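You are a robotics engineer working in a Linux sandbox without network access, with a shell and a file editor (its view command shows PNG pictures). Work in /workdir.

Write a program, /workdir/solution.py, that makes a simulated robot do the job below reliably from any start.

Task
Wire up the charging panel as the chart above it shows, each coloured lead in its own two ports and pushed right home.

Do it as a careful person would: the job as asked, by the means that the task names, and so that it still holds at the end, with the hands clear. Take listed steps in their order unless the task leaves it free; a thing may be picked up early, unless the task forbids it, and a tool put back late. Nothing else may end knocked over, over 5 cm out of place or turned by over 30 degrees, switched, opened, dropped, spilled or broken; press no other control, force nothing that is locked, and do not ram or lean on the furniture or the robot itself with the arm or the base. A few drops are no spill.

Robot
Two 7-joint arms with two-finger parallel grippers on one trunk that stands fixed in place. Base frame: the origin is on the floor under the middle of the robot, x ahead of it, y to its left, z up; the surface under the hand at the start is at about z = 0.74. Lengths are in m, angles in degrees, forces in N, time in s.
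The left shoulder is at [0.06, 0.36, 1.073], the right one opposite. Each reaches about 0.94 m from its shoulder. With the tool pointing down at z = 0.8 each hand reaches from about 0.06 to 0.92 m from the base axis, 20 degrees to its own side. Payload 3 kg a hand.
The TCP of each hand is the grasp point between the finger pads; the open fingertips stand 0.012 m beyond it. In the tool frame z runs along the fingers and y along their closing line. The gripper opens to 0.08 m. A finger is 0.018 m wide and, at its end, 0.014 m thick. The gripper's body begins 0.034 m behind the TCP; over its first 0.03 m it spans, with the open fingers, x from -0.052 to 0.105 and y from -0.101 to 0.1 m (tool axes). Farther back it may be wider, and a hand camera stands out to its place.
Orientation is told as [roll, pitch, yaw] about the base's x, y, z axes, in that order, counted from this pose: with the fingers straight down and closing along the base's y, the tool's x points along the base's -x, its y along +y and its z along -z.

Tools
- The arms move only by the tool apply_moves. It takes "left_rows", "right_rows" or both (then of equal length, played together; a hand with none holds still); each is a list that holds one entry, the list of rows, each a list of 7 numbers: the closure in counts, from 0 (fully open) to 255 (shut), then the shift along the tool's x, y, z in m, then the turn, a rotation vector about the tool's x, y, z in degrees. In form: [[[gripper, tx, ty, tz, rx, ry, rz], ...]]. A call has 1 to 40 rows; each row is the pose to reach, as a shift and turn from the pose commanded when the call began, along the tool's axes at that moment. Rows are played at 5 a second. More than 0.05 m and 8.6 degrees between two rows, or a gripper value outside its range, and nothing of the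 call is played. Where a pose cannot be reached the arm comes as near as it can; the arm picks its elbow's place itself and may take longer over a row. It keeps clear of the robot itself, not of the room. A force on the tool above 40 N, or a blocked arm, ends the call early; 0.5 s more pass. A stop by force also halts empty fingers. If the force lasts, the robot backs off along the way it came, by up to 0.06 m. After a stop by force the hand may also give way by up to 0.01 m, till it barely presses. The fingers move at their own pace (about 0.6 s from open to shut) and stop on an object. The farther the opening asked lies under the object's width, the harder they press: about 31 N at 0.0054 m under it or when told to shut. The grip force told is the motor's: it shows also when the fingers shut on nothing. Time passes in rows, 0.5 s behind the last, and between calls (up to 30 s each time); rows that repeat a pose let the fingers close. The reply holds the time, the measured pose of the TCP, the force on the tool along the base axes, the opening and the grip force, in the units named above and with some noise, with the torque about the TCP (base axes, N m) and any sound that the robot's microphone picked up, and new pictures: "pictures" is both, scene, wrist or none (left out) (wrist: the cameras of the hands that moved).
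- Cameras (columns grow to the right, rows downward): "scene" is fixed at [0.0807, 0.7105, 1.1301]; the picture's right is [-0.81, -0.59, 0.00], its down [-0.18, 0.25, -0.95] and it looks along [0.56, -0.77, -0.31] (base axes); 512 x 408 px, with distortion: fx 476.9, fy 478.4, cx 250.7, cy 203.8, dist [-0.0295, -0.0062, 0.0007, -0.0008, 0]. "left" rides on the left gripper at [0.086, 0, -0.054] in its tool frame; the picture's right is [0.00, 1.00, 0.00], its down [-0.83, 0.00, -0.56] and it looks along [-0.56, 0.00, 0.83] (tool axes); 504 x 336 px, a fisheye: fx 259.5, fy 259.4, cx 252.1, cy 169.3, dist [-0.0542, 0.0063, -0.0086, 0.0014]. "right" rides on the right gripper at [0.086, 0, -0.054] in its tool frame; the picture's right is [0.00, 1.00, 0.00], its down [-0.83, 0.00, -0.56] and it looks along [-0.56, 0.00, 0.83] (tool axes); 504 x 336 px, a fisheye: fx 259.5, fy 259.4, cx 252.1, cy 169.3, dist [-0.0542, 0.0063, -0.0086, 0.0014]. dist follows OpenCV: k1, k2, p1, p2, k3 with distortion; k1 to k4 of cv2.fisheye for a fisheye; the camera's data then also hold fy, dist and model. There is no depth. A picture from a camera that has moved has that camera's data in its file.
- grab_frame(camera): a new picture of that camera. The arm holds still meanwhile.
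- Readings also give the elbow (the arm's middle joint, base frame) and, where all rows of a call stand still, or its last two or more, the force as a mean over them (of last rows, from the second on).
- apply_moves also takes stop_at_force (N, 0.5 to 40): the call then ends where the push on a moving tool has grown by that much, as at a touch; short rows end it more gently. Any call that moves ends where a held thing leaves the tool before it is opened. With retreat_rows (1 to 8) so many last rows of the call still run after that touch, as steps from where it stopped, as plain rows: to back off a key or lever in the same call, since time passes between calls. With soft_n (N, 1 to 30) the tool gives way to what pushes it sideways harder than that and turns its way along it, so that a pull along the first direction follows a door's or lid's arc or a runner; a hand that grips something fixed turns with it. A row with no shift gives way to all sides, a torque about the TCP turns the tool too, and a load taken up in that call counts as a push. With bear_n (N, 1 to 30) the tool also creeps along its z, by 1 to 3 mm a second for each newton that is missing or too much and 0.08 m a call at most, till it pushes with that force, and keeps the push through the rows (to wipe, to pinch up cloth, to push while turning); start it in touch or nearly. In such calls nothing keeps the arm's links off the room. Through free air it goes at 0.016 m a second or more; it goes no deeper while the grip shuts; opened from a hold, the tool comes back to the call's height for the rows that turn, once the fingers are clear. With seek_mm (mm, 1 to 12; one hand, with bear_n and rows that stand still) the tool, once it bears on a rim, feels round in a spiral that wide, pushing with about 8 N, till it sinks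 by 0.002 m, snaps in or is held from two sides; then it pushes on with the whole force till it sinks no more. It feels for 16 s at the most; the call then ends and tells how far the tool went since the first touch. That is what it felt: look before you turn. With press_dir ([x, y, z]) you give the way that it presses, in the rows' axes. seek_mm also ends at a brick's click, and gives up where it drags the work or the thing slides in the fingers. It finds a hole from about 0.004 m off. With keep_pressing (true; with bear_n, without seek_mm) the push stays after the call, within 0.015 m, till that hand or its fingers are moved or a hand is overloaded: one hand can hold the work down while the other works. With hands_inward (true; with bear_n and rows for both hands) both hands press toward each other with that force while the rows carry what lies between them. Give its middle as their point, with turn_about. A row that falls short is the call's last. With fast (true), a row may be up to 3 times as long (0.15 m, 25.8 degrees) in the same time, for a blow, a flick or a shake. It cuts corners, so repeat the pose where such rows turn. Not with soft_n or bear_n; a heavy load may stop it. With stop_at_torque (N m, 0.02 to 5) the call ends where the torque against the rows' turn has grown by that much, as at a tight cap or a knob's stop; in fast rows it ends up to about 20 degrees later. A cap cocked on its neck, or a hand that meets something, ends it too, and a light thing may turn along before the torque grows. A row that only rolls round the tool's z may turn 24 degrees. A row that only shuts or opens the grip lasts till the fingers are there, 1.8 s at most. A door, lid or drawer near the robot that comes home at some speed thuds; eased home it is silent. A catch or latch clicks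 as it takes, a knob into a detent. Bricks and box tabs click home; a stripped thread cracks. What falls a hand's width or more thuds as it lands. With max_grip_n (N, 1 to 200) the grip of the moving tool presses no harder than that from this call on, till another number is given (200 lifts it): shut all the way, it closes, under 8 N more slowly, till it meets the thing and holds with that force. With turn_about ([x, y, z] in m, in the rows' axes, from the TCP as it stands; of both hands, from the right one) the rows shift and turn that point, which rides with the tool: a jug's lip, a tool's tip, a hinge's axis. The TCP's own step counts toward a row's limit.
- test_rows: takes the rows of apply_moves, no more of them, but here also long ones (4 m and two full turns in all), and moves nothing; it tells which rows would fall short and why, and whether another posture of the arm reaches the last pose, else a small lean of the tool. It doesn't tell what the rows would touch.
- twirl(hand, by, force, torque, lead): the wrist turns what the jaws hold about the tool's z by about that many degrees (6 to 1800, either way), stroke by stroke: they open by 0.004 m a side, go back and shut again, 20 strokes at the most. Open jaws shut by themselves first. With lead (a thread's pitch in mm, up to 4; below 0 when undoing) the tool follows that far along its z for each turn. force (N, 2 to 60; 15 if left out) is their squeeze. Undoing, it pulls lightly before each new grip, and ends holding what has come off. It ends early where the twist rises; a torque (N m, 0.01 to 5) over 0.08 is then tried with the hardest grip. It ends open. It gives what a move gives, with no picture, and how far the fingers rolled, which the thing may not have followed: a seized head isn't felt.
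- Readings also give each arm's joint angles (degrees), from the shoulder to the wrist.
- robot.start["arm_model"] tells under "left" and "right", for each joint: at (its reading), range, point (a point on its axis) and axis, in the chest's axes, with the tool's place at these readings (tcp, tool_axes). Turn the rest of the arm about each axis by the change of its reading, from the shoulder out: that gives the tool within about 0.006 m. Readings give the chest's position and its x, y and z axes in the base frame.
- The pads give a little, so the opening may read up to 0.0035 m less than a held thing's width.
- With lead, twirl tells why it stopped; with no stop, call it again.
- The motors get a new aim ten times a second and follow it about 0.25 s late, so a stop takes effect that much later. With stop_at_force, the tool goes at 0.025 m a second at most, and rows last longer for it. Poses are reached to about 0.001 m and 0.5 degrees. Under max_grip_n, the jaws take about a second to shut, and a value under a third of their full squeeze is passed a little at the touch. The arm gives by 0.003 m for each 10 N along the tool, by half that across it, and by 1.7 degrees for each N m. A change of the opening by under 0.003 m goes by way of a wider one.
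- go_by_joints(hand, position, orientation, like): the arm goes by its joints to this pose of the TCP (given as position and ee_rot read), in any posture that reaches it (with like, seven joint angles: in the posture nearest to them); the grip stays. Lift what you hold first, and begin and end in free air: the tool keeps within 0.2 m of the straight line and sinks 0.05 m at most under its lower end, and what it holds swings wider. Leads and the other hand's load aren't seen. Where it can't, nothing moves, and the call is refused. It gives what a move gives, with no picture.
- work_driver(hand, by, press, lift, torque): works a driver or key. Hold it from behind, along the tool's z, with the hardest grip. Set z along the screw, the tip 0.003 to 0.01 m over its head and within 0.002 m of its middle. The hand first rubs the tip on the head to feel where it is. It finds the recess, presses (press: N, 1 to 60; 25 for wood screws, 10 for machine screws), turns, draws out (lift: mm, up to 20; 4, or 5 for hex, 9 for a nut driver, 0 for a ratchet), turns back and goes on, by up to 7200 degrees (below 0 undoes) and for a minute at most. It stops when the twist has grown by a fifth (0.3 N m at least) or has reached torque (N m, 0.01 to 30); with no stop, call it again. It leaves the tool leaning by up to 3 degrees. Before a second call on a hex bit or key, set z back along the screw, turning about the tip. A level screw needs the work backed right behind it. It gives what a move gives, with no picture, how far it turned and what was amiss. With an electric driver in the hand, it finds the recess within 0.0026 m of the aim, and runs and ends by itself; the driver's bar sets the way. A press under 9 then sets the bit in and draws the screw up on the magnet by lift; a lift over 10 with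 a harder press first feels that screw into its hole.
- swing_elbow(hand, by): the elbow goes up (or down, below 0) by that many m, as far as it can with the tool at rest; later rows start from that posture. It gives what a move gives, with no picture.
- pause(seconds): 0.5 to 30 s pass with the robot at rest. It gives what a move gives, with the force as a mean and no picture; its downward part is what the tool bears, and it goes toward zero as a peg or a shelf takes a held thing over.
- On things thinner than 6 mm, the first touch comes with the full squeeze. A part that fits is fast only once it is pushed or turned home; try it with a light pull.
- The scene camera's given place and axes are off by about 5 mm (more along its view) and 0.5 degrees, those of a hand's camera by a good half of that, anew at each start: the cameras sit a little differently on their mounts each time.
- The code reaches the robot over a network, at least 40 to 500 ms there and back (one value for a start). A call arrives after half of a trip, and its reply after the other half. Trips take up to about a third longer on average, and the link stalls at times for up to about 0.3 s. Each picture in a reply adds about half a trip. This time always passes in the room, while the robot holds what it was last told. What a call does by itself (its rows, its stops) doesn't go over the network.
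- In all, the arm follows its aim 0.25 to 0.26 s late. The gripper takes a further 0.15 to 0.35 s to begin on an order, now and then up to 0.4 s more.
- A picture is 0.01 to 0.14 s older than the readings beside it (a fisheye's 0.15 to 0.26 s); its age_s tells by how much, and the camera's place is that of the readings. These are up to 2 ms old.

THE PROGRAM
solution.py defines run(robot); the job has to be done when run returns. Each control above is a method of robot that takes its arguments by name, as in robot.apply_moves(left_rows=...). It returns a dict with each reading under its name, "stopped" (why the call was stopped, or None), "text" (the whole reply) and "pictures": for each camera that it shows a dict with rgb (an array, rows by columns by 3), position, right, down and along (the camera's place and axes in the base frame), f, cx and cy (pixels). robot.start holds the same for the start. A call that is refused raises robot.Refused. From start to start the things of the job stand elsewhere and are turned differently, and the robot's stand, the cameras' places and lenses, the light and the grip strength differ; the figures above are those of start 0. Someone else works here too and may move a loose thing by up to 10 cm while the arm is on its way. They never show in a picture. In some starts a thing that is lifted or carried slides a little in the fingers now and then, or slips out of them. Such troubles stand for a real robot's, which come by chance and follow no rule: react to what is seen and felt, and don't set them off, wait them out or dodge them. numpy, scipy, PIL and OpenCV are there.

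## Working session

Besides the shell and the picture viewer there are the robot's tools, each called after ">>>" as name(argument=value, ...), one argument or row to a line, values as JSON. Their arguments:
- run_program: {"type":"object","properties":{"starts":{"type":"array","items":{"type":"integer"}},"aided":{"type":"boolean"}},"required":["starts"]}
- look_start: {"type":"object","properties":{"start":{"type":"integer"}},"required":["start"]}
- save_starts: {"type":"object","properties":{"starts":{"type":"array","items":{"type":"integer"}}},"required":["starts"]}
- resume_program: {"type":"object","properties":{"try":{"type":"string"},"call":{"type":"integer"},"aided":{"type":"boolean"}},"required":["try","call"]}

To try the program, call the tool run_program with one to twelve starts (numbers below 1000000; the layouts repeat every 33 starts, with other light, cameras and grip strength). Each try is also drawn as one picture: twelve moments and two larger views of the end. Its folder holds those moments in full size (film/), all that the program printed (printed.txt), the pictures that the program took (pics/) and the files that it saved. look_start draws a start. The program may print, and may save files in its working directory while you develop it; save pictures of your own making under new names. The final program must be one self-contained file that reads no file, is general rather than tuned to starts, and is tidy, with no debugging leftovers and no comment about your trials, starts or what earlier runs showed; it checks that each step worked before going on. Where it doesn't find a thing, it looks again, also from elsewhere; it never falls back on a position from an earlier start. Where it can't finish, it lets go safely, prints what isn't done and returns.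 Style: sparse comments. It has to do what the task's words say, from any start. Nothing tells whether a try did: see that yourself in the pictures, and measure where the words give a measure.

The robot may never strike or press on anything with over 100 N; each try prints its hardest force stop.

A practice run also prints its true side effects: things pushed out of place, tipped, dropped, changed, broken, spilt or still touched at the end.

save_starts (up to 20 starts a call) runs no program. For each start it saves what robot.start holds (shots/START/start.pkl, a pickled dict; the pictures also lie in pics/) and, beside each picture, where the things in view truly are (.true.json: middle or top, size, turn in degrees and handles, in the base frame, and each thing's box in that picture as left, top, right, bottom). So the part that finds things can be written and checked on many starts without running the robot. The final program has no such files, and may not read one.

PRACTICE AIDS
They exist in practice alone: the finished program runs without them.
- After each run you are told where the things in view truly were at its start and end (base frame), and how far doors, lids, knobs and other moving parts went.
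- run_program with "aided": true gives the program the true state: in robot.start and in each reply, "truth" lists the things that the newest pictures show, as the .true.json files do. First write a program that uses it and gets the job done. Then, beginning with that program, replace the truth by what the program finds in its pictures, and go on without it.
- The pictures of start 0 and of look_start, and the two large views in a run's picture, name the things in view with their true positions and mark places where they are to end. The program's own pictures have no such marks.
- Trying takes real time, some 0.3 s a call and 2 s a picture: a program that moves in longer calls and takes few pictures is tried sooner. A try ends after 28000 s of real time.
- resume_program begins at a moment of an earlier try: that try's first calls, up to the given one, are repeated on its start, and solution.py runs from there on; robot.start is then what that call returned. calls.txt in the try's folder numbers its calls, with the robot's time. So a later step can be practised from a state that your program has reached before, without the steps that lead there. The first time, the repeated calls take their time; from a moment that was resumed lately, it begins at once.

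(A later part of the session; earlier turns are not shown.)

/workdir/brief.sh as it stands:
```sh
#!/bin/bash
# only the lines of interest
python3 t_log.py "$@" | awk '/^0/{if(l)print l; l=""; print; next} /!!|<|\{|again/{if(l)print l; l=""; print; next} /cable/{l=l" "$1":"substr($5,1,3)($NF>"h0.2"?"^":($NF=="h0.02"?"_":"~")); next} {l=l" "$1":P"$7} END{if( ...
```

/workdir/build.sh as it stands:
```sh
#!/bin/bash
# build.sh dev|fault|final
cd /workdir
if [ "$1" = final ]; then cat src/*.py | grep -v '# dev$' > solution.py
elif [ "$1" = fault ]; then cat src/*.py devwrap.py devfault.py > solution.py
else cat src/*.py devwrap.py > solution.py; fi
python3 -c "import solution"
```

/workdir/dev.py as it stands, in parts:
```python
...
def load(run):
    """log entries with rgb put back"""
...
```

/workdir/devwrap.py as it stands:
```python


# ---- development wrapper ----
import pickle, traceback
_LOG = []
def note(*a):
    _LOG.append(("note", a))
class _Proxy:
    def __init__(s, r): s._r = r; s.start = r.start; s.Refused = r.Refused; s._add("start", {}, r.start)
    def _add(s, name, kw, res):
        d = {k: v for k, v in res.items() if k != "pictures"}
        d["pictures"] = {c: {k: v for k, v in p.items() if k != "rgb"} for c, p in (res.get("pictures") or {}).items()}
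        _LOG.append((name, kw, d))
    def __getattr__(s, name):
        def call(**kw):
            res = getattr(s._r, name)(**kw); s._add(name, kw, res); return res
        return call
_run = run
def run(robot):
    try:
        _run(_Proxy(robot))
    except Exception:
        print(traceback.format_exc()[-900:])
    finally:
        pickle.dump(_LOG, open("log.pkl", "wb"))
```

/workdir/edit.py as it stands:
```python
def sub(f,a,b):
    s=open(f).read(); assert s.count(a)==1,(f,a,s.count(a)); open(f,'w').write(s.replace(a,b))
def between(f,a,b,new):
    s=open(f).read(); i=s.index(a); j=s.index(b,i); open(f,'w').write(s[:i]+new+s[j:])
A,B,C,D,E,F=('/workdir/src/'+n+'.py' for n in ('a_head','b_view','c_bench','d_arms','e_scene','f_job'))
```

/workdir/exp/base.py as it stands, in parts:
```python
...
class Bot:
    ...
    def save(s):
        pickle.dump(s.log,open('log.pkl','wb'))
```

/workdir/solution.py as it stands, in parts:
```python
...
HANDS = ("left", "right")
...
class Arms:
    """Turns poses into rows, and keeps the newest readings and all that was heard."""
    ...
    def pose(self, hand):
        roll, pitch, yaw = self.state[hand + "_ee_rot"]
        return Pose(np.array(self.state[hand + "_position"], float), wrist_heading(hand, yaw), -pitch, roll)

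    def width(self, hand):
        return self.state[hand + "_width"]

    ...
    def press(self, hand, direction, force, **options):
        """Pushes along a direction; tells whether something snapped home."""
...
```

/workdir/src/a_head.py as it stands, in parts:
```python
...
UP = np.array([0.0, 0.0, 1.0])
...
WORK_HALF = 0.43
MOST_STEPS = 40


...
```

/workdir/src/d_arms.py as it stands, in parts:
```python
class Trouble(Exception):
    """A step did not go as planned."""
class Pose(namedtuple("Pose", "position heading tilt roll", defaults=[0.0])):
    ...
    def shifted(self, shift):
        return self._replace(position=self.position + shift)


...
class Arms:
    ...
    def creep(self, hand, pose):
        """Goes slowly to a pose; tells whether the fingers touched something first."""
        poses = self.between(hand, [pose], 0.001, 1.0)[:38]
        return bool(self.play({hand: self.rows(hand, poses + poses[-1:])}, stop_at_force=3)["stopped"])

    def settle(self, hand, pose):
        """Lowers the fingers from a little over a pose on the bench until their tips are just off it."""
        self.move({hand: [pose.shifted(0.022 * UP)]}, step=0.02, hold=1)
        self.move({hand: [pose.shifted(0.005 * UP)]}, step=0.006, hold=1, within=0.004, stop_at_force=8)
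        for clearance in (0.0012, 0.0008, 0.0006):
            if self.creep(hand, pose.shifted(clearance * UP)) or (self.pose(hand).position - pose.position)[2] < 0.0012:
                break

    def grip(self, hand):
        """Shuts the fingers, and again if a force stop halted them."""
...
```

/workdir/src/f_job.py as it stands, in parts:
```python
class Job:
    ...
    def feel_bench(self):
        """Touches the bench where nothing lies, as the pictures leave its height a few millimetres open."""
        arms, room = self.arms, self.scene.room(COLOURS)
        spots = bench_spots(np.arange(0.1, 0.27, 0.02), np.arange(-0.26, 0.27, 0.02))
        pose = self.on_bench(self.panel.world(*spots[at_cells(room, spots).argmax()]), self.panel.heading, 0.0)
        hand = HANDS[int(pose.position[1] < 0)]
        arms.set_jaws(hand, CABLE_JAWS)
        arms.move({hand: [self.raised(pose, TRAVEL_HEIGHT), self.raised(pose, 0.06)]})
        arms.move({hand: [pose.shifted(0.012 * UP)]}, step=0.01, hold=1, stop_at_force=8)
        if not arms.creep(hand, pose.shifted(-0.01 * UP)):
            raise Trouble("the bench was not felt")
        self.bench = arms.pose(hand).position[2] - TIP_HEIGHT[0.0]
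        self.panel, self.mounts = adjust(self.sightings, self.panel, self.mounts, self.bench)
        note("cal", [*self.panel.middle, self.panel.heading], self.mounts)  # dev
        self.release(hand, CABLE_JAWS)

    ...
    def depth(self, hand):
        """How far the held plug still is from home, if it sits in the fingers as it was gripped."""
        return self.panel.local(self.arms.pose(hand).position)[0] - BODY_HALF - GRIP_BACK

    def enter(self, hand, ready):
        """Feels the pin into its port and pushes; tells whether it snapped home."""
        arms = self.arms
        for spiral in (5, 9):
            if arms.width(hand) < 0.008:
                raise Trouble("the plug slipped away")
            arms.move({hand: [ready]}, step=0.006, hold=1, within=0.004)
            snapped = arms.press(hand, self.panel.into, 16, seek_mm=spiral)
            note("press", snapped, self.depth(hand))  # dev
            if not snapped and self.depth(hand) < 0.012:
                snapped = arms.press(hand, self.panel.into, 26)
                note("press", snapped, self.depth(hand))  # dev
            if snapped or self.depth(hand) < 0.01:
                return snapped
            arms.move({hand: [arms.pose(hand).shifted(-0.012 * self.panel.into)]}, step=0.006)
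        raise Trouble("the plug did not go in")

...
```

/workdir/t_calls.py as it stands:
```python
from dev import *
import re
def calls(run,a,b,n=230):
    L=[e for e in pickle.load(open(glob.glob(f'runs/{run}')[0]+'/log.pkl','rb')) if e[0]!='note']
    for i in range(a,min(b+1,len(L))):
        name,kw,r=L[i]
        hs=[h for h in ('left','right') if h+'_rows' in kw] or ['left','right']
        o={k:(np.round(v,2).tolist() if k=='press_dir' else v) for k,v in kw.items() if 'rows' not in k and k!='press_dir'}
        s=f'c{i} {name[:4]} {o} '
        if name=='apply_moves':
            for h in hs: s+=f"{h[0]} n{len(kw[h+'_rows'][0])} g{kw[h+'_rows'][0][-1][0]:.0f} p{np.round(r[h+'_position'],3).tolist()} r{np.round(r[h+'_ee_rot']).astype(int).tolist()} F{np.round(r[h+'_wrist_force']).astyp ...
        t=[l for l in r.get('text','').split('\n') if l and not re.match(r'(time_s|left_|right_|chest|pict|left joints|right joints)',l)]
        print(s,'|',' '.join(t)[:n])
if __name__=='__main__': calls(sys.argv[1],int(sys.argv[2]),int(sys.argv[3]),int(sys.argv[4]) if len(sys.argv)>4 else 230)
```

```bash
cd /workdir && ./brief.sh '018_*' | grep -E '!!|again|<|\{' | cut -c1-200; for s in 2210 5743; do python3 t_log.py 018_start$s | grep -E 'plug' | sed 's/ c[0-9]* t[0-9]*//' | tr '\n' ' '; echo; done; python3 - <<'E'
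import pickle,numpy as np,glob
for d in ('018_start2210','018_start5743','017_start26','015_start9','014_start21','014_start23'):
    L=[e for e in pickle.load(open(f'/workdir/runs/{d}/log.pkl','rb')) if e[0]=='apply_moves']
    print(d, np.round(L[-1][2]['chest position'],4))
    for i,e in enumerate(L):
        if 'bear_n' in e[1]:
            h='left' if 'left_rows' in e[1] else 'right'; r=e[2]
            print('  ',h[0],np.round(r[h+'_position'],4),np.round(r[h+'_ee_rot'][1],1),np.round(r[h+'_wrist_force'][0]),round(r['time_s']-L[i-1][2]['time_s'],1),[l[-28:] for l in r['text'].split('\n') if 'since' in l],(r['stopped'] or '')[30:110])
    if d=='018_start5743': break
E
```

```text
 #2 c35 t104 cable red l [ 0.22 -0.07]->[0.25 0.2 ] h0.28 !! the red cable is not between the fingers
 #3 plug red left 1 fit1.00 [snap -2.7]  #4 plug red left 2 fit1.00 [snap 0.0]  #7 plug blue right 6 fit0.98 [snap -1.2]  #8 plug blue right 5 fit0.94 [no -2.7] [snap -4.0]  #9 plug black right 7 fit0.96 [snap -1.1]  #10 plug black right 3 fit1.00 [snap -2.0]  #11 plug yellow left 0 fit1.00 [snap -3.5]  #12 plug yellow right 4 fit1.00 [snap -1.4] 
 #3 plug red left 1 fit1.00 [snap -2.2]  #4 plug red left 2 fit1.00 [snap -0.8]  #7 plug blue right 6 fit1.00 [snap -1.1]  #8 plug blue right 5 fit0.92 [snap 0.2]  #9 plug black right 7 fit1.00 [snap -0.8]  #10 plug black left 3 fit1.00 [snap -0.6]  #11 plug yellow left 0 fit1.00 [snap -2.5]  #12 plug yellow left 4 fit1.00 [snap -2.6] 
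018_start2210 [-0.000e+00  1.000e-04  1.073e+00]
   l [0.7732 0.2033 0.7949] -27.2 -1.0 8.5 ['h: [0.0061, -0.0002, 0.0002]'] it sank and bears again, or is held from two sides; the commanded pose is now th
   l [0.7708 0.095  0.7944] -27.4 2.0 11.6 ['h: [0.0059, 0.0004, -0.0001]'] it sank and bears again, or is held from two sides; the commanded pose is now th
   r [ 0.773  -0.2583  0.7948] -27.2 0.0 5.5 ['ch: [0.0113, 0.0001, 0.0004]']  it sank and bears again, or is held from two sides; the commanded pose is now t
   r [ 0.7742 -0.1513  0.7924] -27.3 -1.0 6.3 ['h: [0.0092, -0.0002, 0.0005]']  it sank and bears again, or is held from two sides; the commanded pose is now t
   r [ 0.7755 -0.1513  0.7919] -28.3 -25.0 1.9 [] 
   r [ 0.773  -0.3164  0.7943] -27.0 -1.0 7.2 ['ch: [0.0059, 0.0002, 0.0003]']  it sank and bears again, or is held from two sides; the commanded pose is now t
   r [0.773  0.0366 0.7949] -27.3 -1.0 5.3 ['h: [0.0173, -0.0018, 0.0004]']  it sank and bears again, or is held from two sides; the commanded pose is now t
   l [0.7739 0.2616 0.7955] -27.0 -2.0 9.1 ['touch: [0.0058, 0.0, 0.0004]'] it sank and bears again, or is held from two sides; the commanded pose is now th
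   r [ 0.7727 -0.0933  0.7934] -27.5 0.0 11.3 [': [0.0064, -0.0002, -0.0005]']  it sank and bears again, or is held from two sides; the commanded pose is now t
018_start5743 [-3.0000e-04 -3.0000e-04  1.0731e+00]
   l [0.7742 0.2537 0.794 ] -27.2 -2.0 7.3 ['touch: [0.0061, 0.0, 0.0002]'] it sank and bears again, or is held from two sides; the commanded pose is now th
   l [0.773  0.1451 0.7948] -27.5 0.0 6.7 ['h: [0.0062, -0.0003, 0.0005]'] it sank and bears again, or is held from two sides; the commanded pose is now th
   r [ 0.774  -0.2083  0.7939] -27.2 0.0 6.8 ['touch: [0.0065, 0.0, 0.0003]']  it sank and bears again, or is held from two sides; the commanded pose is now t
   r [ 0.7725 -0.1005  0.7933] -25.7 1.0 6.1 [': [0.0168, -0.0008, -0.0012]']  it sank and bears again, or is held from two sides; the commanded pose is now t
   r [ 0.7738 -0.2662  0.7938] -27.3 -2.0 6.9 ['ouch: [0.0065, -0.0002, 0.0]']  it sank and bears again, or is held from two sides; the commanded pose is now t
   l [0.7729 0.0863 0.7946] -27.7 -0.0 6.5 ['h: [0.0064, -0.0002, 0.0001]'] it sank and bears again, or is held from two sides; the commanded pose is now th
   l [0.7744 0.3118 0.7938] -27.0 -1.0 7.4 ['touch: [0.0058, 0.0, 0.0004]'] it sank and bears again, or is held from two sides; the commanded pose is now th
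   l [ 0.7752 -0.0435  0.7953] -27.4 -1.0 6.5 ['h: [0.0061, -0.0005, 0.0002]'] it sank and bears again, or is held from two sides; the commanded pose is now th
```

```bash
cd /workdir && grep -n 'bear_n' runs/018_start2210/calls.txt | cut -c1-150 | head -6; grep -n 'bear_n' runs/018_start5743/calls.txt | cut -c1-120 | head -5; head -3 runs/018_start2210/calls.txt | cut -c1-150
cat src/*.py | grep -v '# dev$' > solution.py; cat >> solution.py <<'E'


def run(robot):
    arms = Arms(robot)
    hand = min(HANDS, key=lambda h: arms.width(h) if arms.width(h) > 0.008 else 1)
    arms.closure[hand] = 255.0
    def show(tag):
        r = robot.grab_frame(camera=hand)
        p = arms.pose(hand)
        t = [t for t in r.get("truth", []) if "banana" in t["name"] and np.linalg.norm(t["centre"] - p.position) < 0.04]
        print(tag, np.round(p.position, 4), round(p.tilt, 1), np.round(arms.state[hand + "_wrist_force"]), [(x["centre"], [c[0] for c in x.get("corners", [])]) for x in t])
    show("before")
    for f, o in ((12, {}), (20, {}), (20, {"soft_n": 2}), (26, {})):
        arms.press(hand, np.array([1.0, 0, 0]), f, **o)
        show(f"{f} {o}")
E
```

```text
1 2.3 s apply_moves
2 6.7 s apply_moves
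3 9.7 s apply_moves
```

```bash
cd /workdir && python3 - <<'E'
import pickle
for d in ('018_start2210','018_start5743'):
    L=[e for e in pickle.load(open(f'/workdir/runs/{d}/log.pkl','rb')) if e[0]!='note']
    print(d,[(i,round(e[2]['time_s'],1)) for i,e in enumerate(L) if 'bear_n' in e[1]])
E
sed -n '84,88p' runs/018_start2210/calls.txt
```

```text
018_start2210 [(66, 190.1), (86, 243.7), (142, 384.8), (162, 434.1), (163, 436.0), (183, 485.6), (202, 532.1), (222, 582.2), (242, 638.8)]
018_start5743 [(67, 183.0), (86, 229.7), (139, 364.6), (158, 411.2), (178, 456.1), (197, 502.4), (217, 549.8), (237, 599.4)]
84 230.9 s apply_moves
85 232.1 s apply_moves
86 243.7 s apply_moves
87 245.6 s apply_moves
88 247.1 s apply_moves
```

>>> resume_program(
  try="018_start2210",
  call=86,
  aided=true,
)

```text
start 2210: the program ran to its end; ended at 254 s after 9 calls; force stops 0; side effects: cb red lead b is still touched; picture: runs/019_start2210/film.png
truly, at the start (base frame, m): red patch lead middle [0.561, -0.078, 0.743]; red banana plug middle [0.686, -0.067, 0.747], turned 83.0 degrees; red banana plug middle [0.633, -0.148, 0.747], turned 72.0 degrees; yellow patch lead middle [0.569, 0.165, 0.743]; yellow banana plug middle [0.683, 0.285, 0.747], turned 108.0 degrees; yellow banana plug middle [0.732, 0.137, 0.747], turned 108.0 degrees; blue patch lead middle [0.59, 0.004, 0.743]; blue banana plug middle [0.68, 0.068, 0.747], turned 105.0 degrees; blue banana plug middle [0.701, -0.01, 0.747], turned 105.0 degrees; black patch lead middle [0.56, -0.209, 0.743]; black banana plug middle [0.725, -0.229, 0.747], turned 55.0 degrees; black banana plug middle [0.634, -0.357, 0.747], turned 54.0 degrees; wire guard middle [0.66, 0.44, 0.783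], turned 90.0 degrees; swivel hook middle [0.555, 0.445, 0.767], turned -90.0 degrees
truly, at the end (base frame, m): red patch lead middle [0.692, 0.15, 0.775]; red banana plug middle [0.793, 0.203, 0.786], turned 90.0 degrees; red banana plug middle [0.793, 0.095, 0.786], turned 90.0 degrees; yellow patch lead middle [0.476, 0.169, 0.743]; yellow banana plug middle [0.683, 0.284, 0.748], turned 111.0 degrees; yellow banana plug middle [0.496, -0.022, 0.747], turned 49.0 degrees; blue patch lead middle [0.589, 0.01, 0.743]; blue banana plug middle [0.681, 0.067, 0.748], turned 100.0 degrees; blue banana plug middle [0.7, -0.01, 0.748], turned 100.0 degrees; black patch lead middle [0.56, -0.209, 0.743]; black banana plug middle [0.724, -0.23, 0.748], turned 55.0 degrees; black banana plug middle [0.634, -0.357, 0.747], turned 54.0 degrees; wet cell middle [0.6, -0.587, 0.792], turned -87.0 degrees; wet cell middle [0.6, -0.503, 0.792], turned -94.0 degrees; wet cell middle [0.705, -0.587, 0.792], turned 86.0 degrees; blue cell carrier middle [0.695, -0.823, 0.812], turned -90.0 degrees
before [0.7708 0.0948 0.7945] 27.4 [ 2. -2. -1.] [([0.792, 0.095, 0.786], [])]
12 {} [0.7715 0.0948 0.7939] 27.2 [-10.   0.   4.] [([0.793, 0.095, 0.786], [])]
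20 {} [0.7717 0.0947 0.7934] 26.6 [-23.   3.   5.] [([0.793, 0.095, 0.786], [])]
20 {'soft_n': 2} [0.7718 0.0947 0.7934] 26.5 [-19.   0.  -0.] [([0.793, 0.095, 0.786], [])]
26 {} [0.7719 0.0947 0.7934] 26.3 [-26.   2.   2.] [([0.793, 0.095, 0.786], [])]
```

>>> resume_program(
  try="018_start5743",
  call=158,
  aided=true,
)

```text
start 5743: the program ran to its end; ended at 421 s after 9 calls; force stops 0; side effects: cb blue lead a is still touched; picture: runs/020_start5743/film.png
truly, at the start (base frame, m): red patch lead middle [0.588, -0.021, 0.743]; red banana plug middle [0.7, -0.027, 0.747], turned 67.0 degrees; red banana plug middle [0.664, -0.099, 0.747], turned 65.0 degrees; yellow patch lead middle [0.564, 0.206, 0.743]; yellow banana plug middle [0.682, 0.323, 0.747], turned 107.0 degrees; yellow banana plug middle [0.727, 0.174, 0.747], turned 107.0 degrees; blue patch lead middle [0.648, 0.056, 0.743]; blue banana plug middle [0.749, 0.099, 0.747], turned 90.0 degrees; blue banana plug middle [0.752, 0.019, 0.747], turned 94.0 degrees; black patch lead middle [0.58, -0.183, 0.743]; black banana plug middle [0.732, -0.118, 0.747], turned 85.0 degrees; black banana plug middle [0.718, -0.273, 0.747], turned 85.0 degrees; wet cell middle [0.6, -0.452, 0.792], turned -94.0 degrees; wet cell middle [0.705, -0.452, 0.792], turned -88.0 degrees; wet cell middle [0.6, -0.537, 0.792], turned -87.0 degrees; wet cell middle [0.705, -0.537, 0.792], turned 86.0 degrees
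truly, at the end (base frame, m): red patch lead middle [0.691, 0.2, 0.777]; red banana plug middle [0.793, 0.254, 0.786], turned 90.0 degrees; red banana plug middle [0.793, 0.145, 0.786], turned 89.0 degrees; yellow patch lead middle [0.488, 0.21, 0.743]; yellow banana plug middle [0.682, 0.322, 0.748], turned 109.0 degrees; yellow banana plug middle [0.561, 0.078, 0.748], turned 82.0 degrees; blue patch lead middle [0.692, -0.155, 0.775]; blue banana plug middle [0.793, -0.101, 0.785], turned 89.0 degrees; blue banana plug middle [0.793, -0.208, 0.786], turned 90.0 degrees; black patch lead middle [0.578, -0.147, 0.743]; black banana plug middle [0.719, -0.037, 0.748], turned 91.0 degrees; black banana plug middle [0.718, -0.275, 0.748], turned 80.0 degrees; bulb middle [0.56, 0.6, 0.773], turned 90.0 degrees; lamp globe middle [0.725, 0.575, 0.774], turned 90.0 degrees; swivel hook middle [0.555, 0.495, 0.767], turned -90.0 degrees; lamp handle middle [0.73, 0.81, 0.794], turned -78.0 degrees
before [ 0.7727 -0.1007  0.7931] 25.7 [ 0.  0. -1.] [([0.792, -0.101, 0.786], [])]
12 {} [ 0.7729 -0.1006  0.793 ] 25.9 [-14.  -3.   2.] [([0.792, -0.101, 0.785], [])]
20 {} [ 0.7733 -0.1006  0.7929] 26.3 [-18.  -3.   2.] [([0.793, -0.101, 0.785], [])]
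20 {'soft_n': 2} [ 0.7735 -0.1007  0.7928] 26.3 [-18.  -2.  -0.] [([0.793, -0.101, 0.785], [])]
26 {} [ 0.7736 -0.1007  0.7928] 26.4 [-28.  -2.   3.] [([0.793, -0.101, 0.785], [])]
```

```bash
cd /workdir && python3 t_calls.py 018_start2210 162 166 | cut -c1-130; r=$(./brief.sh '018_*' | grep -B2 'not between' | head -1 | cut -d' ' -f1); echo $r; python3 t_calls.py $r 36 46 | cut -c1-130; python3 - <<E
import pickle,numpy as np
L=[e for e in pickle.load(open('/workdir/runs/$r/log.pkl','rb')) if e[0]!='note']
for i in range(39,45): print(i,L[i][2]['left_position'],L[i][2]['left_width'],L[i][2]['left_gripper_force'])
print([e[1][1] for e in pickle.load(open('/workdir/runs/$r/log.pkl','rb')) if e[0]=='note' and e[1][0]=='cal'])
E
ls runs/$r/pics | sed -n '1,200p' | grep png | tr '\n' ' ' | cut -c1-700
```

```text
c162 appl {'bear_n': 16, 'seek_mm': 5} r n5 g255 p[0.774, -0.151, 0.792] r[0, -27, 0] F[-1, -1, 0] w13.7  | the right tool went si
c163 appl {'bear_n': 26} r n5 g255 p[0.776, -0.151, 0.792] r[0, -28, 0] F[-25, -4, 0] w13.6  | heard: snap
c164 appl {} r n3 g169 p[0.776, -0.151, 0.792] r[0, -28, 0] F[1, 0, 0] w27.5  | 
c165 appl {} r n3 g169 p[0.774, -0.151, 0.823] r[0, -27, 0] F[0, 0, 0] w27.5  | 
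c166 appl {} r n4 g169 p[0.776, -0.151, 0.94] r[0, -27, 0] F[0, 0, 0] w27.5  | 
018_start1037
c36 appl {} l n19 g198 p[0.582, -0.152, 0.872] r[0, 0, 88] F[1, 0, 0] w18.6  | 
c37 appl {'pictures': 'wrist'} l n4 g198 p[0.58, -0.146, 0.82] r[0, 0, 87] F[0, 0, 0] w18.6  | 
c38 appl {} l n4 g198 p[0.577, -0.149, 0.774] r[0, 0, 88] F[1, 1, 0] w18.6  | 
c39 appl {'stop_at_force': 8} l n4 g198 p[0.577, -0.148, 0.758] r[0, 0, 88] F[-1, 0, 0] w18.6  | 
c40 appl {'stop_at_force': 3} l n6 g198 p[0.578, -0.147, 0.757] r[0, 0, 88] F[0, 1, 1] w18.6  | stopped in row 3 (left hand): the 
c41 appl {} l n4 g255 p[0.578, -0.147, 0.757] r[0, 0, 88] F[0, 0, 0] w0.0  | 
c42 appl {} l n3 g169 p[0.578, -0.147, 0.757] r[0, 0, 88] F[0, -1, 0] w27.0  | 
c43 appl {} l n3 g169 p[0.569, -0.148, 0.786] r[0, 0, 88] F[0, 0, 0] w27.0  | 
c44 appl {} l n5 g169 p[0.57, -0.148, 0.939] r[0, 0, 88] F[0, 0, -1] w27.0  | 
c45 appl {} l n19 g169 p[0.54, 0.682, 1.004] r[0, 0, 0] F[1, 0, 1] w27.0 r n19 g0 p[0.54, -0.68, 1.001] r[0, 0, 0] F[0, -1, -1] w8
c46 appl {'pictures': 'wrist'} l n20 g0 p[0.73, 0.108, 0.986] r[0, 8, 0] F[0, 0, 0] w79.4 r n20 g0 p[0.728, -0.268, 0.99] r[0, 8, 
39 [0.5767, -0.1477, 0.7576] 0.0186 0.0
40 [0.5777, -0.1473, 0.7567] 0.0186 0.0
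41 [0.5777, -0.1473, 0.7567] 0.0 19.8
42 [0.5777, -0.1473, 0.7567] 0.027 0.1
43 [0.5692, -0.1477, 0.7858] 0.027 0.0
44 [0.57, -0.1484, 0.9387] 0.027 0.1
[[np.float64(0.7997235164173133), np.float64(-0.07897899096989013), np.float64(0.7846929429570765), np.float64(0.14696765951390087)], [np.float64(0.7997744256003355), np.float64(-0.0789455576746146), np.float64(0.7859969822608399), np.float64(0.1585845478631452)]]
000_left.png 000_right.png 000_scene.png 001_left.png 001_right.png 002_left.png 002_right.png 004_left.png 004_right.png 005_left.png 005_right.png 007_left.png 007_right.png 008_left.png 008_right.png 010_left.png 010_right.png 021_left.png 021_right.png 023_left.png 023_right.png 030_right.png 044_left.png 044_right.png 046_left.png 046_right.png 051_left.png 063_left.png 063_right.png 064_left.png 064_right.png 070_right.png 084_left.png 084_right.png 085_left.png 085_right.png 091_left.png 092_left.png 107_left.png 107_right.png 108_left.png 108_right.png 113_left.png 114_left.png 129_left.png 129_right.png 130_left.png 130_right.png 136_right.png 148_left.png 148_right.png 149_left.png
```

```bash
cd /workdir && python3 - <<'E'
from edit import *
sub(D,'''            if self.creep(hand, pose.shifted(clearance * UP)) or (self.pose(hand).position - pose.position)[2] < 0.0012:
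                break
''','''            self.creep(hand, pose.shifted(clearance * UP))
            if (self.pose(hand).position - pose.position) @ UP < 0.0012:
                break
''')
sub(F,'''            if not snapped and self.depth(hand) < 0.012:
                snapped = arms.press(hand, self.panel.into, 26)
''','''            if snapped or self.depth(hand) < 0.012:
                # The snap can come a little before the bottom.
                snapped |= arms.press(hand, self.panel.into, FIRM_PUSH)
''')
sub(F,'snapped = arms.press(hand, self.panel.into, 16, seek_mm=spiral)','snapped = arms.press(hand, self.panel.into, SEEK_PUSH, seek_mm=spiral)')
sub(F,'snapped = arms.press(hand, self.panel.into, 26)','snapped = arms.press(hand, self.panel.into, FIRM_PUSH)')
sub(A,'MOST_STEPS = 40\n','SEEK_PUSH = 16\nFIRM_PUSH = 26\nMOST_STEPS = 48\n')
E
./build.sh dev; python3 -c "
from PIL import Image
Image.open('runs/018_start1037/pics/051_left.png').resize((1008,672),Image.LANCZOS).save('v/m.png')"
```

```text
(no output)
```

View /workdir/v/m.png

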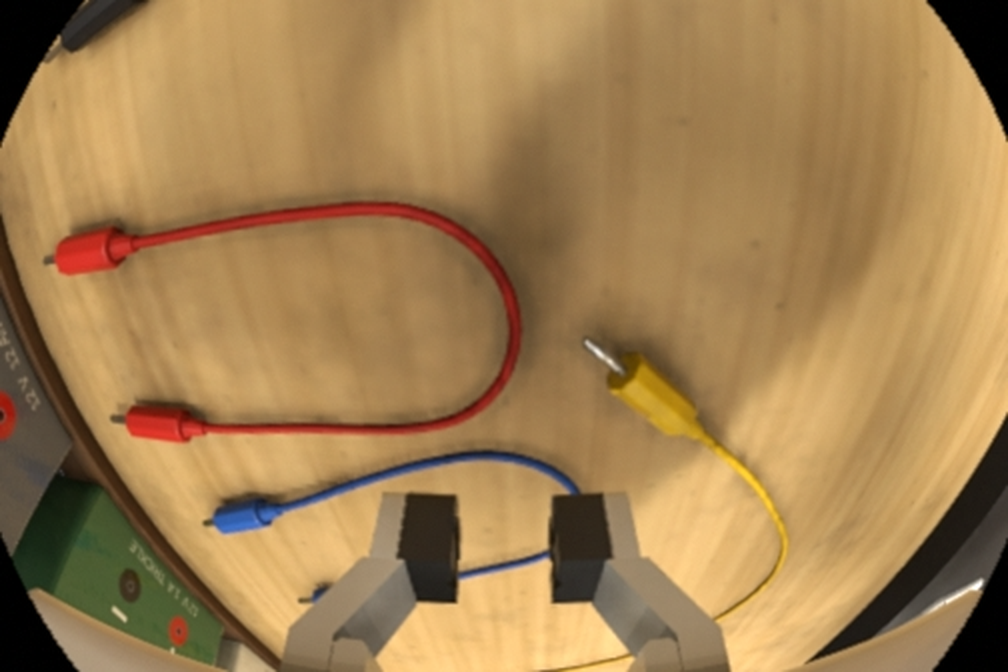

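```bash
cd /workdir && python3 - <<'E'
from edit import *
sub(F,'''        if not arms.creep(hand, pose.shifted(-0.01 * UP)):
            raise Trouble("the bench was not felt")
''','''        for _ in range(4):
            before = arms.pose(hand).position[2]
            if arms.creep(hand, pose.shifted(-0.01 * UP)) and before - arms.pose(hand).position[2] < 0.001:
                break
        else:
            raise Trouble("the bench was not felt")
''')
E
./build.sh dev; awk 'length>120{print FILENAME":"FNR": "length}' src/*.py; sed -n '/^class Job/,/# Planning/p' src/f_job.py | sed -n '1,8p;50,95p'; sed -n '/# The whole job/,$p' src/f_job.py
```

```text
class Job:
    def __init__(self, robot):
        self.arms = Arms(robot)
        self.mounts = {hand: np.zeros(6) for hand in HANDS}
        self.panel = self.sightings = self.bench = self.chart = self.scene = None
        self.lengths = {}
        self.tried, self.home = set(), set()
        self.failures, self.missed = Counter(), []
                    self.lengths = {colour: self.span(colour) + 0.15 for colour in self.chart}
                    return
        raise Trouble("the chart could not be read")

    def survey(self, places=((0.19, 0.25), (0.26, 0.22), (0.14, 0.29))):
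        """Maps the bench from above, from other places too while a plug is missing, and parks the hands."""
        for hand in HANDS:
            self.arms.set_jaws(hand, FULL_WIDTH)
        for left, height in places:
            note("survey", set(self.tried))  # dev
            views = self.look_with_both(0.07, left, height, tilt=-8) + self.look_with_both(0.19, left, height, tilt=-36)
            self.scene = Scene([Layer(view, self.panel) for view in views], self.chart, self.tried)
            if len(self.scene.plugged) + sum(map(len, self.scene.loose.values())) == len(PORT_OFFSETS):
                break
        self.home &= self.scene.plugged
        if any("pop" in sound for sound in self.arms.heard):
            self.home.clear()
        self.arms.heard.clear()
        for colour in self.chart:
            self.lengths[colour] = self.scene.cable_length(colour) or self.lengths[colour]
        self.arms.park()

    def feel_bench(self):
        """Touches the bench where nothing lies, as the pictures leave its height a few millimetres open."""
        arms, room = self.arms, self.scene.room(COLOURS)
        spots = bench_spots(np.arange(0.1, 0.27, 0.02), np.arange(-0.26, 0.27, 0.02))
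        pose = self.on_bench(self.panel.world(*spots[at_cells(room, spots).argmax()]), self.panel.heading, 0.0)
        hand = HANDS[int(pose.position[1] < 0)]
        arms.set_jaws(hand, CABLE_JAWS)
        arms.move({hand: [self.raised(pose, TRAVEL_HEIGHT), self.raised(pose, 0.06)]})
        arms.move({hand: [pose.shifted(0.012 * UP)]}, step=0.01, hold=1, stop_at_force=8)
        for _ in range(4):
            before = arms.pose(hand).position[2]
            if arms.creep(hand, pose.shifted(-0.01 * UP)) and before - arms.pose(hand).position[2] < 0.001:
                break
        else:
            raise Trouble("the bench was not felt")
        self.bench = arms.pose(hand).position[2] - TIP_HEIGHT[0.0]
        self.panel, self.mounts = adjust(self.sightings, self.panel, self.mounts, self.bench)
        note("cal", [*self.panel.middle, self.panel.heading], self.mounts)  # dev
        self.release(hand, CABLE_JAWS)

    # Planning
    # The whole job

    def back_off(self):
        """Lowers what a hand still holds, lets go and rises."""
        arms = self.arms
        for hand in HANDS if self.panel else ():
            pose = arms.pose(hand)
            out, _, height = self.panel.local(pose.position)
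            with suppress(Trouble):
                if arms.closure[hand] == 255 and arms.width(hand) > 0.001 and out > 0.075 and height > 0.025:
                    arms.move({hand: [self.raised(pose, 0.02)]}, step=0.005, stop_at_force=4)
            for _ in range(6):
                low = self.panel.local(arms.pose(hand).position)[2] < TRAVEL_HEIGHT - 0.03
                if low or arms.closure[hand] == 255:
                    with suppress(Trouble):
                        self.release(hand, PLUG_JAWS, 0.008)
        arms.park()

    def looks_done(self):
        """Looks once more from another place, as a plug that lies below its port can pass for one in it."""
        self.survey(places=[(0.32, 0.25)])
        return len(self.home) == len(PORT_OFFSETS)

    def work(self):
        self.find_panel()
        self.find_chart()
        last = None
        for _ in range(MOST_STEPS):
            try:
                self.survey()
                if self.bench is None:
                    self.feel_bench()
                elif len(self.home) < len(PORT_OFFSETS):
                    self.step()
                elif self.looks_done():
                    return
            except Trouble as trouble:
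                note("trouble", str(trouble))  # dev
                last = trouble
                self.back_off()
        raise Trouble(f"too many steps failed, the last because {last}")


def run(robot):
    job = Job(robot)
    try:
        job.work()
        print("All four leads are in their ports and pushed home.")
    except Trouble as trouble:
        job.back_off()
        left = [colour for colour in COLOURS if not job.chart or not job.home.issuperset(job.chart[colour])]
        print(f"Not done: {', '.join(left)} lead(s); {trouble}.")
```

```bash
cd /workdir && ls && cat build.sh && wc -l src/*.py && cat src/a_head.py src/b_view.py
```

```text
brief.sh
build.sh
cam.py
dev.py
devfault.py
devwrap.py
edit.py
exp
mont.py
pics
runs
shots
solution.py
src
src_015
start0
t_cal.py
t_calls.py
t_cross.py
t_cross2.py
t_det.py
t_fit.py
t_fit2.py
t_fit3.py
t_joints.py
t_jt.py
t_log.py
t_plan.py
t_scores.py
t_show.py
v
#!/bin/bash
# build.sh dev|fault|final
cd /workdir
if [ "$1" = final ]; then cat src/*.py | grep -v '# dev$' > solution.py
elif [ "$1" = fault ]; then cat src/*.py devwrap.py devfault.py > solution.py
else cat src/*.py devwrap.py > solution.py; fi
python3 -c "import solution"
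   70 src/a_head.py
  161 src/b_view.py
  160 src/c_bench.py
  142 src/d_arms.py
  126 src/e_scene.py
  519 src/f_job.py
 1178 total
"""Wires the charging panel as its chart shows: every lead into its two ports, pushed home."""
from collections import Counter, namedtuple
from contextlib import suppress
from itertools import islice

import cv2
import numpy as np
from scipy.ndimage import distance_transform_edt, gaussian_filter1d, map_coordinates, maximum_filter
from scipy.optimize import least_squares, minimize
from scipy.spatial.transform import Rotation

HANDS = ("left", "right")
COLOURS = ("red", "blue", "yellow", "black")
SIDE = {"left": 1, "right": -1}
UP = np.array([0.0, 0.0, 1.0])
DOWN = np.diag([-1.0, 1.0, -1.0])
FULL_WIDTH = 0.08

# With the wrist close to the shoulder the arm is too folded to move truly.
SHOULDER = np.array([0.06, 0.36])
WRIST_BACK = 0.29
LEAST_REACH = 0.31

# Where the left hand waits (the right one opposite), and an arm's joints there.
PARK = np.array([0.54, 0.68, 1.0])
PARK_JOINTS = np.array([-33.0, 10.0, 0.0, 117.0, 0.0, 53.0, -33.0])

# The panel: its ports along the face (from the middle of the row, leftmost first) and the chart behind it.
PORT_OFFSETS = np.array([0.2888, 0.2308, 0.1222, 0.0642, -0.0658, -0.1238, -0.2308, -0.2888])
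PORT_RADIUS = 0.0105
PORT_HEIGHT = 0.046
CHART_DEPTH = 0.109
CHART_HEIGHT = 0.289
CHART_OFFSETS = np.array([0.168, 0.125, 0.069, 0.026, -0.03, -0.073, -0.129, -0.172])
BOX_HEIGHT = 0.145
BASE_LIP = 0.022

# The part of the bench that is mapped, and the steps of the maps and of a traced cable.
BENCH_DEPTH = 0.48
BENCH_HALF = 0.43
BENCH_LEFT_EDGE = 0.387
CELL = 0.001
CABLE_STEP = 0.008

# A plug, along its axis from the middle of its body.
BODY_RADIUS = 0.0075
BODY_HALF = 0.016
SLEEVE_END = -0.026
PIN_END = 0.034

# Plugs are gripped at the back with a tilted hand, which keeps its body off the boxes when they are home.
TILT = 28.0
GRIP_BACK = 0.0125
PLUG_JAWS = 0.027
CABLE_JAWS = 0.018
FINGER = 0.014
TIP_HEIGHT = {0.0: 0.0123, TILT: 0.015}
TRAVEL_HEIGHT = 0.2
WORK_HALF = 0.43
SEEK_PUSH = 16
FIRM_PUSH = 26
MOST_STEPS = 48


def unit(degrees):
    return np.array([np.cos(np.radians(degrees)), np.sin(np.radians(degrees)), np.zeros_like(degrees)])


def wrap(degrees):
    return (degrees + 180.0) % 360.0 - 180.0
class View:
    """A hand camera's picture with its fisheye model, corrected by the camera's mounting error."""

    def __init__(self, picture, hand, mount):
        self.hand = hand
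        self.rgb = np.asarray(picture["rgb"], np.float32)
        self.focal = np.array([picture["f"], picture["fy"]])
        self.centre = np.array([picture["cx"], picture["cy"]])
        self.dist = np.asarray(picture["dist"], float)
        left, _, right = np.linalg.svd(np.array([picture["right"], picture["down"], picture["along"]], float))
        self.given = np.asarray(picture["position"], float), left @ right
        self.remount(mount)

    def remount(self, mount):
        position, axes = self.given
        self.position = position + axes.T @ mount[:3]
        self.axes = Rotation.from_rotvec(mount[3:]).as_matrix() @ axes

    def project(self, points):
        local = (np.asarray(points) - self.position) @ self.axes.T
        radius = np.hypot(local[..., 0], local[..., 1])
        angle = np.minimum(np.arctan2(radius, local[..., 2]), 1.3)
        sq, k = angle * angle, self.dist
        bent = angle * (1 + sq * (k[0] + sq * (k[1] + sq * (k[2] + sq * k[3]))))
        return local[..., :2] * (bent / np.maximum(radius, 1e-9))[..., None] * self.focal + self.centre

    def sees(self, pixels):
        """True inside the lens circle and clear of the hand's own fingers and body."""
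        rows, cols = self.rgb.shape[:2]
        u, v = pixels[..., 0], pixels[..., 1]
        inside = np.hypot(u - self.centre[0], v - self.centre[1]) < 0.95 * self.focal[0]
        return inside & (u > 2) & (u < cols - 3) & (v > 2) & (v < self.centre[1] + 0.24 * self.focal[1])

    def sample(self, points, image=None):
        pixels = self.project(points).astype(np.float32)
        image = self.rgb if image is None else image
        return cv2.remap(image, pixels[..., 0], pixels[..., 1], cv2.INTER_LINEAR, borderMode=cv2.BORDER_REPLICATE)


def grid(origin, across, down, cols, rows):
    """The points of a plane, laid out like a picture."""
    return origin + np.arange(cols)[None, :, None] * across + np.arange(rows)[:, None, None] * down


def disc_response(rgb, radius):
    """How much each pixel looks like the middle of an evenly coloured disc (radius in pixels)."""
    level = np.log(rgb + 8.0)
    half = int(1.5 * radius) + 1
    r = np.hypot(*np.mgrid[-half:half + 1, -half:half + 1]) / radius
    means, spread = [], 0.0
    for inner, outer in ((0.35, 0.85), (1.15, 1.45)):
        ring = np.clip(np.minimum(r - inner, outer - r) * radius + 0.5, 0, 1).astype(np.float32)
        ring /= ring.sum()
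        mean = cv2.filter2D(level, -1, ring)
        means.append(mean)
        spread = spread + np.sqrt(np.maximum(cv2.filter2D(level * level, -1, ring) - mean * mean, 0).sum(2))
    contrast = np.linalg.norm(means[0] - means[1], axis=2)
    return contrast / (contrast + spread + 0.05)


class Panel:
    """The row of ports: its middle and the heading that leads into them."""

    def __init__(self, x, y, z, heading):
        self.middle = np.array([x, y, z])
        self.heading = heading
        self.into, self.left = unit(heading), unit(heading + 90)
        self.ports = self.middle + PORT_OFFSETS[:, None] * self.left
        self.bench = z - PORT_HEIGHT

    def local(self, points):
        """(distance in front of the face, distance to the left, height over the bench)"""
        d = np.asarray(points) - self.middle
        return np.stack([-d @ self.into, d @ self.left, d[..., 2] + PORT_HEIGHT], -1)

    def world(self, out, left, height):
        return self.middle - out * self.into + left * self.left + (height - PORT_HEIGHT) * UP


def search_panel(views):
    """Sweeps upright planes through the room for the one on which the eight ports line up."""
    step, cols, rows = 0.003, 400, 44
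    shifts = np.round((PORT_OFFSETS[0] - PORT_OFFSETS) / step).astype(int)
    best = (0.0, None)
    for heading in (0, -4, 4, -8, 8, -12, 12):
        for x in np.arange(0.62, 0.93, 0.01):
            plane = grid(np.array([x, 0, 0.85]) + 0.6 * unit(heading + 90), -step * unit(heading + 90), -step * UP,
                         cols, rows)
            found = [maximum_filter(disc_response(v.sample(plane), PORT_RADIUS / step), 3) * v.sees(v.project(plane))
                     for v in views]
            found = np.mean(np.square(found), axis=0)
            score = sum(found[:, s:cols - shifts[-1] + s] for s in shifts) / len(shifts)
            row, col = np.unravel_index(score.argmax(), score.shape)
            if score[row, col] > best[0]:
                best = score[row, col], Panel(*(plane[row, col] - PORT_OFFSETS[0] * unit(heading + 90)), heading)
        if best[0] > 0.3:
            break
    return best


def sight_ports(view, panel, within):
    """(view, port, pixel) for every empty port that shows near where it is expected."""
    step, half = 0.0005, 64
    angles = np.radians(np.arange(0, 360, 10))
    circle = PORT_RADIUS * (np.cos(angles)[:, None] * panel.left + np.sin(angles)[:, None] * UP)
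    sightings = []
    for index, port in enumerate(panel.ports):
        sight = port - view.position
        if not view.sees(view.project(port + 1.3 * circle)).all() or sight @ panel.into < 0.5 * np.linalg.norm(sight):
            continue
        patch = grid(port + half * step * (panel.left + UP), -step * panel.left, -step * UP, 2 * half + 1, 2 * half + 1)
        response = disc_response(view.sample(patch), PORT_RADIUS / step)
        near = np.linalg.norm(patch - port, axis=2) < within
        peak = np.unravel_index((response * near).argmax(), response.shape)
        if response[peak] < 0.5:
            continue

        def rim(shift, start=patch[peak]):
            middle = start + 0.001 * (shift[0] * panel.left + shift[1] * UP)
            inner, outer = view.sample(middle + np.array([0.88 * circle, 1.12 * circle]))
            return -np.linalg.norm((inner - outer).mean(0))

        shift = minimize(rim, [0, 0], method="Nelder-Mead",
                         options={"initial_simplex": [[0, 0], [1, 0], [0, 1]], "xatol": 0.03, "fatol": 1e-2}).x
        sightings.append((view, index, view.project(patch[peak] + 0.001 * (shift[0] * panel.left + shift[1] * UP))))
    return sightings


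def adjust(sightings, panel, mounts, bench=None):
    """Fits the panel's place and both cameras' mounting errors, to the felt height of the bench too if given."""
    usual = np.tile([0.003] * 3 + [0.005] * 3, 2)
    views = {view for view, _, _ in sightings}

    def errors(values):
        ports = Panel(*values[:4]).ports
        for view in views:
            view.remount(values[4:].reshape(2, 6)[HANDS.index(view.hand)])
        misses = [(view.project(ports[index]) - pixel) / 0.3 for view, index, pixel in sightings]
        felt = 0.0 if bench is None else (values[2] - PORT_HEIGHT - bench) / 0.0002
        return np.concatenate(misses + [values[4:] / usual, np.full(20, felt)])

    start = np.concatenate([panel.middle, [panel.heading], *(mounts[hand] for hand in HANDS)])
    fit = least_squares(errors, start, loss="soft_l1", x_scale=np.concatenate([[0.003] * 3, [0.5], usual]))
    return Panel(*fit.x[:4]), dict(zip(HANDS, fit.x[4:].reshape(2, 6)))


def read_chart(view, panel):
    """Each colour's two ports, from the row of dots on the chart; None unless every colour shows twice."""
    step = 0.002
    plane = grid(panel.world(-CHART_DEPTH, 0.23, CHART_HEIGHT + 0.04), -step * panel.left, -step * UP, 230, 75)
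    rgb = view.sample(plane)
    response = maximum_filter(disc_response(rgb, 0.008 / step) * view.sees(view.project(plane)), 3)
    shifts = np.round((CHART_OFFSETS[0] - CHART_OFFSETS) / step).astype(int)
    score = sum(response[:40, s:230 - shifts[-1] + s] for s in shifts)
    row, col = np.unravel_index(score.argmax(), score.shape)
    paper = np.percentile(rgb[row + 12:, col:col + shifts[-1]], 70, axis=(0, 1))
    dots = cv2.blur(rgb, (3, 3))[row, col + shifts] / paper
    inks = np.array([[0.85, 0.2, 0.2], [0.22, 0.42, 0.85], [0.98, 0.82, 0.2], [0.15, 0.15, 0.15]])
    misses = np.linalg.norm(dots[:, None] - inks, axis=2)
    chart = {colour: tuple(np.flatnonzero(misses.argmin(1) == i).tolist()) for i, colour in enumerate(COLOURS)}
    return chart if misses.min(1).max() < 0.35 and all(len(ports) == 2 for ports in chart.values()) else None
```

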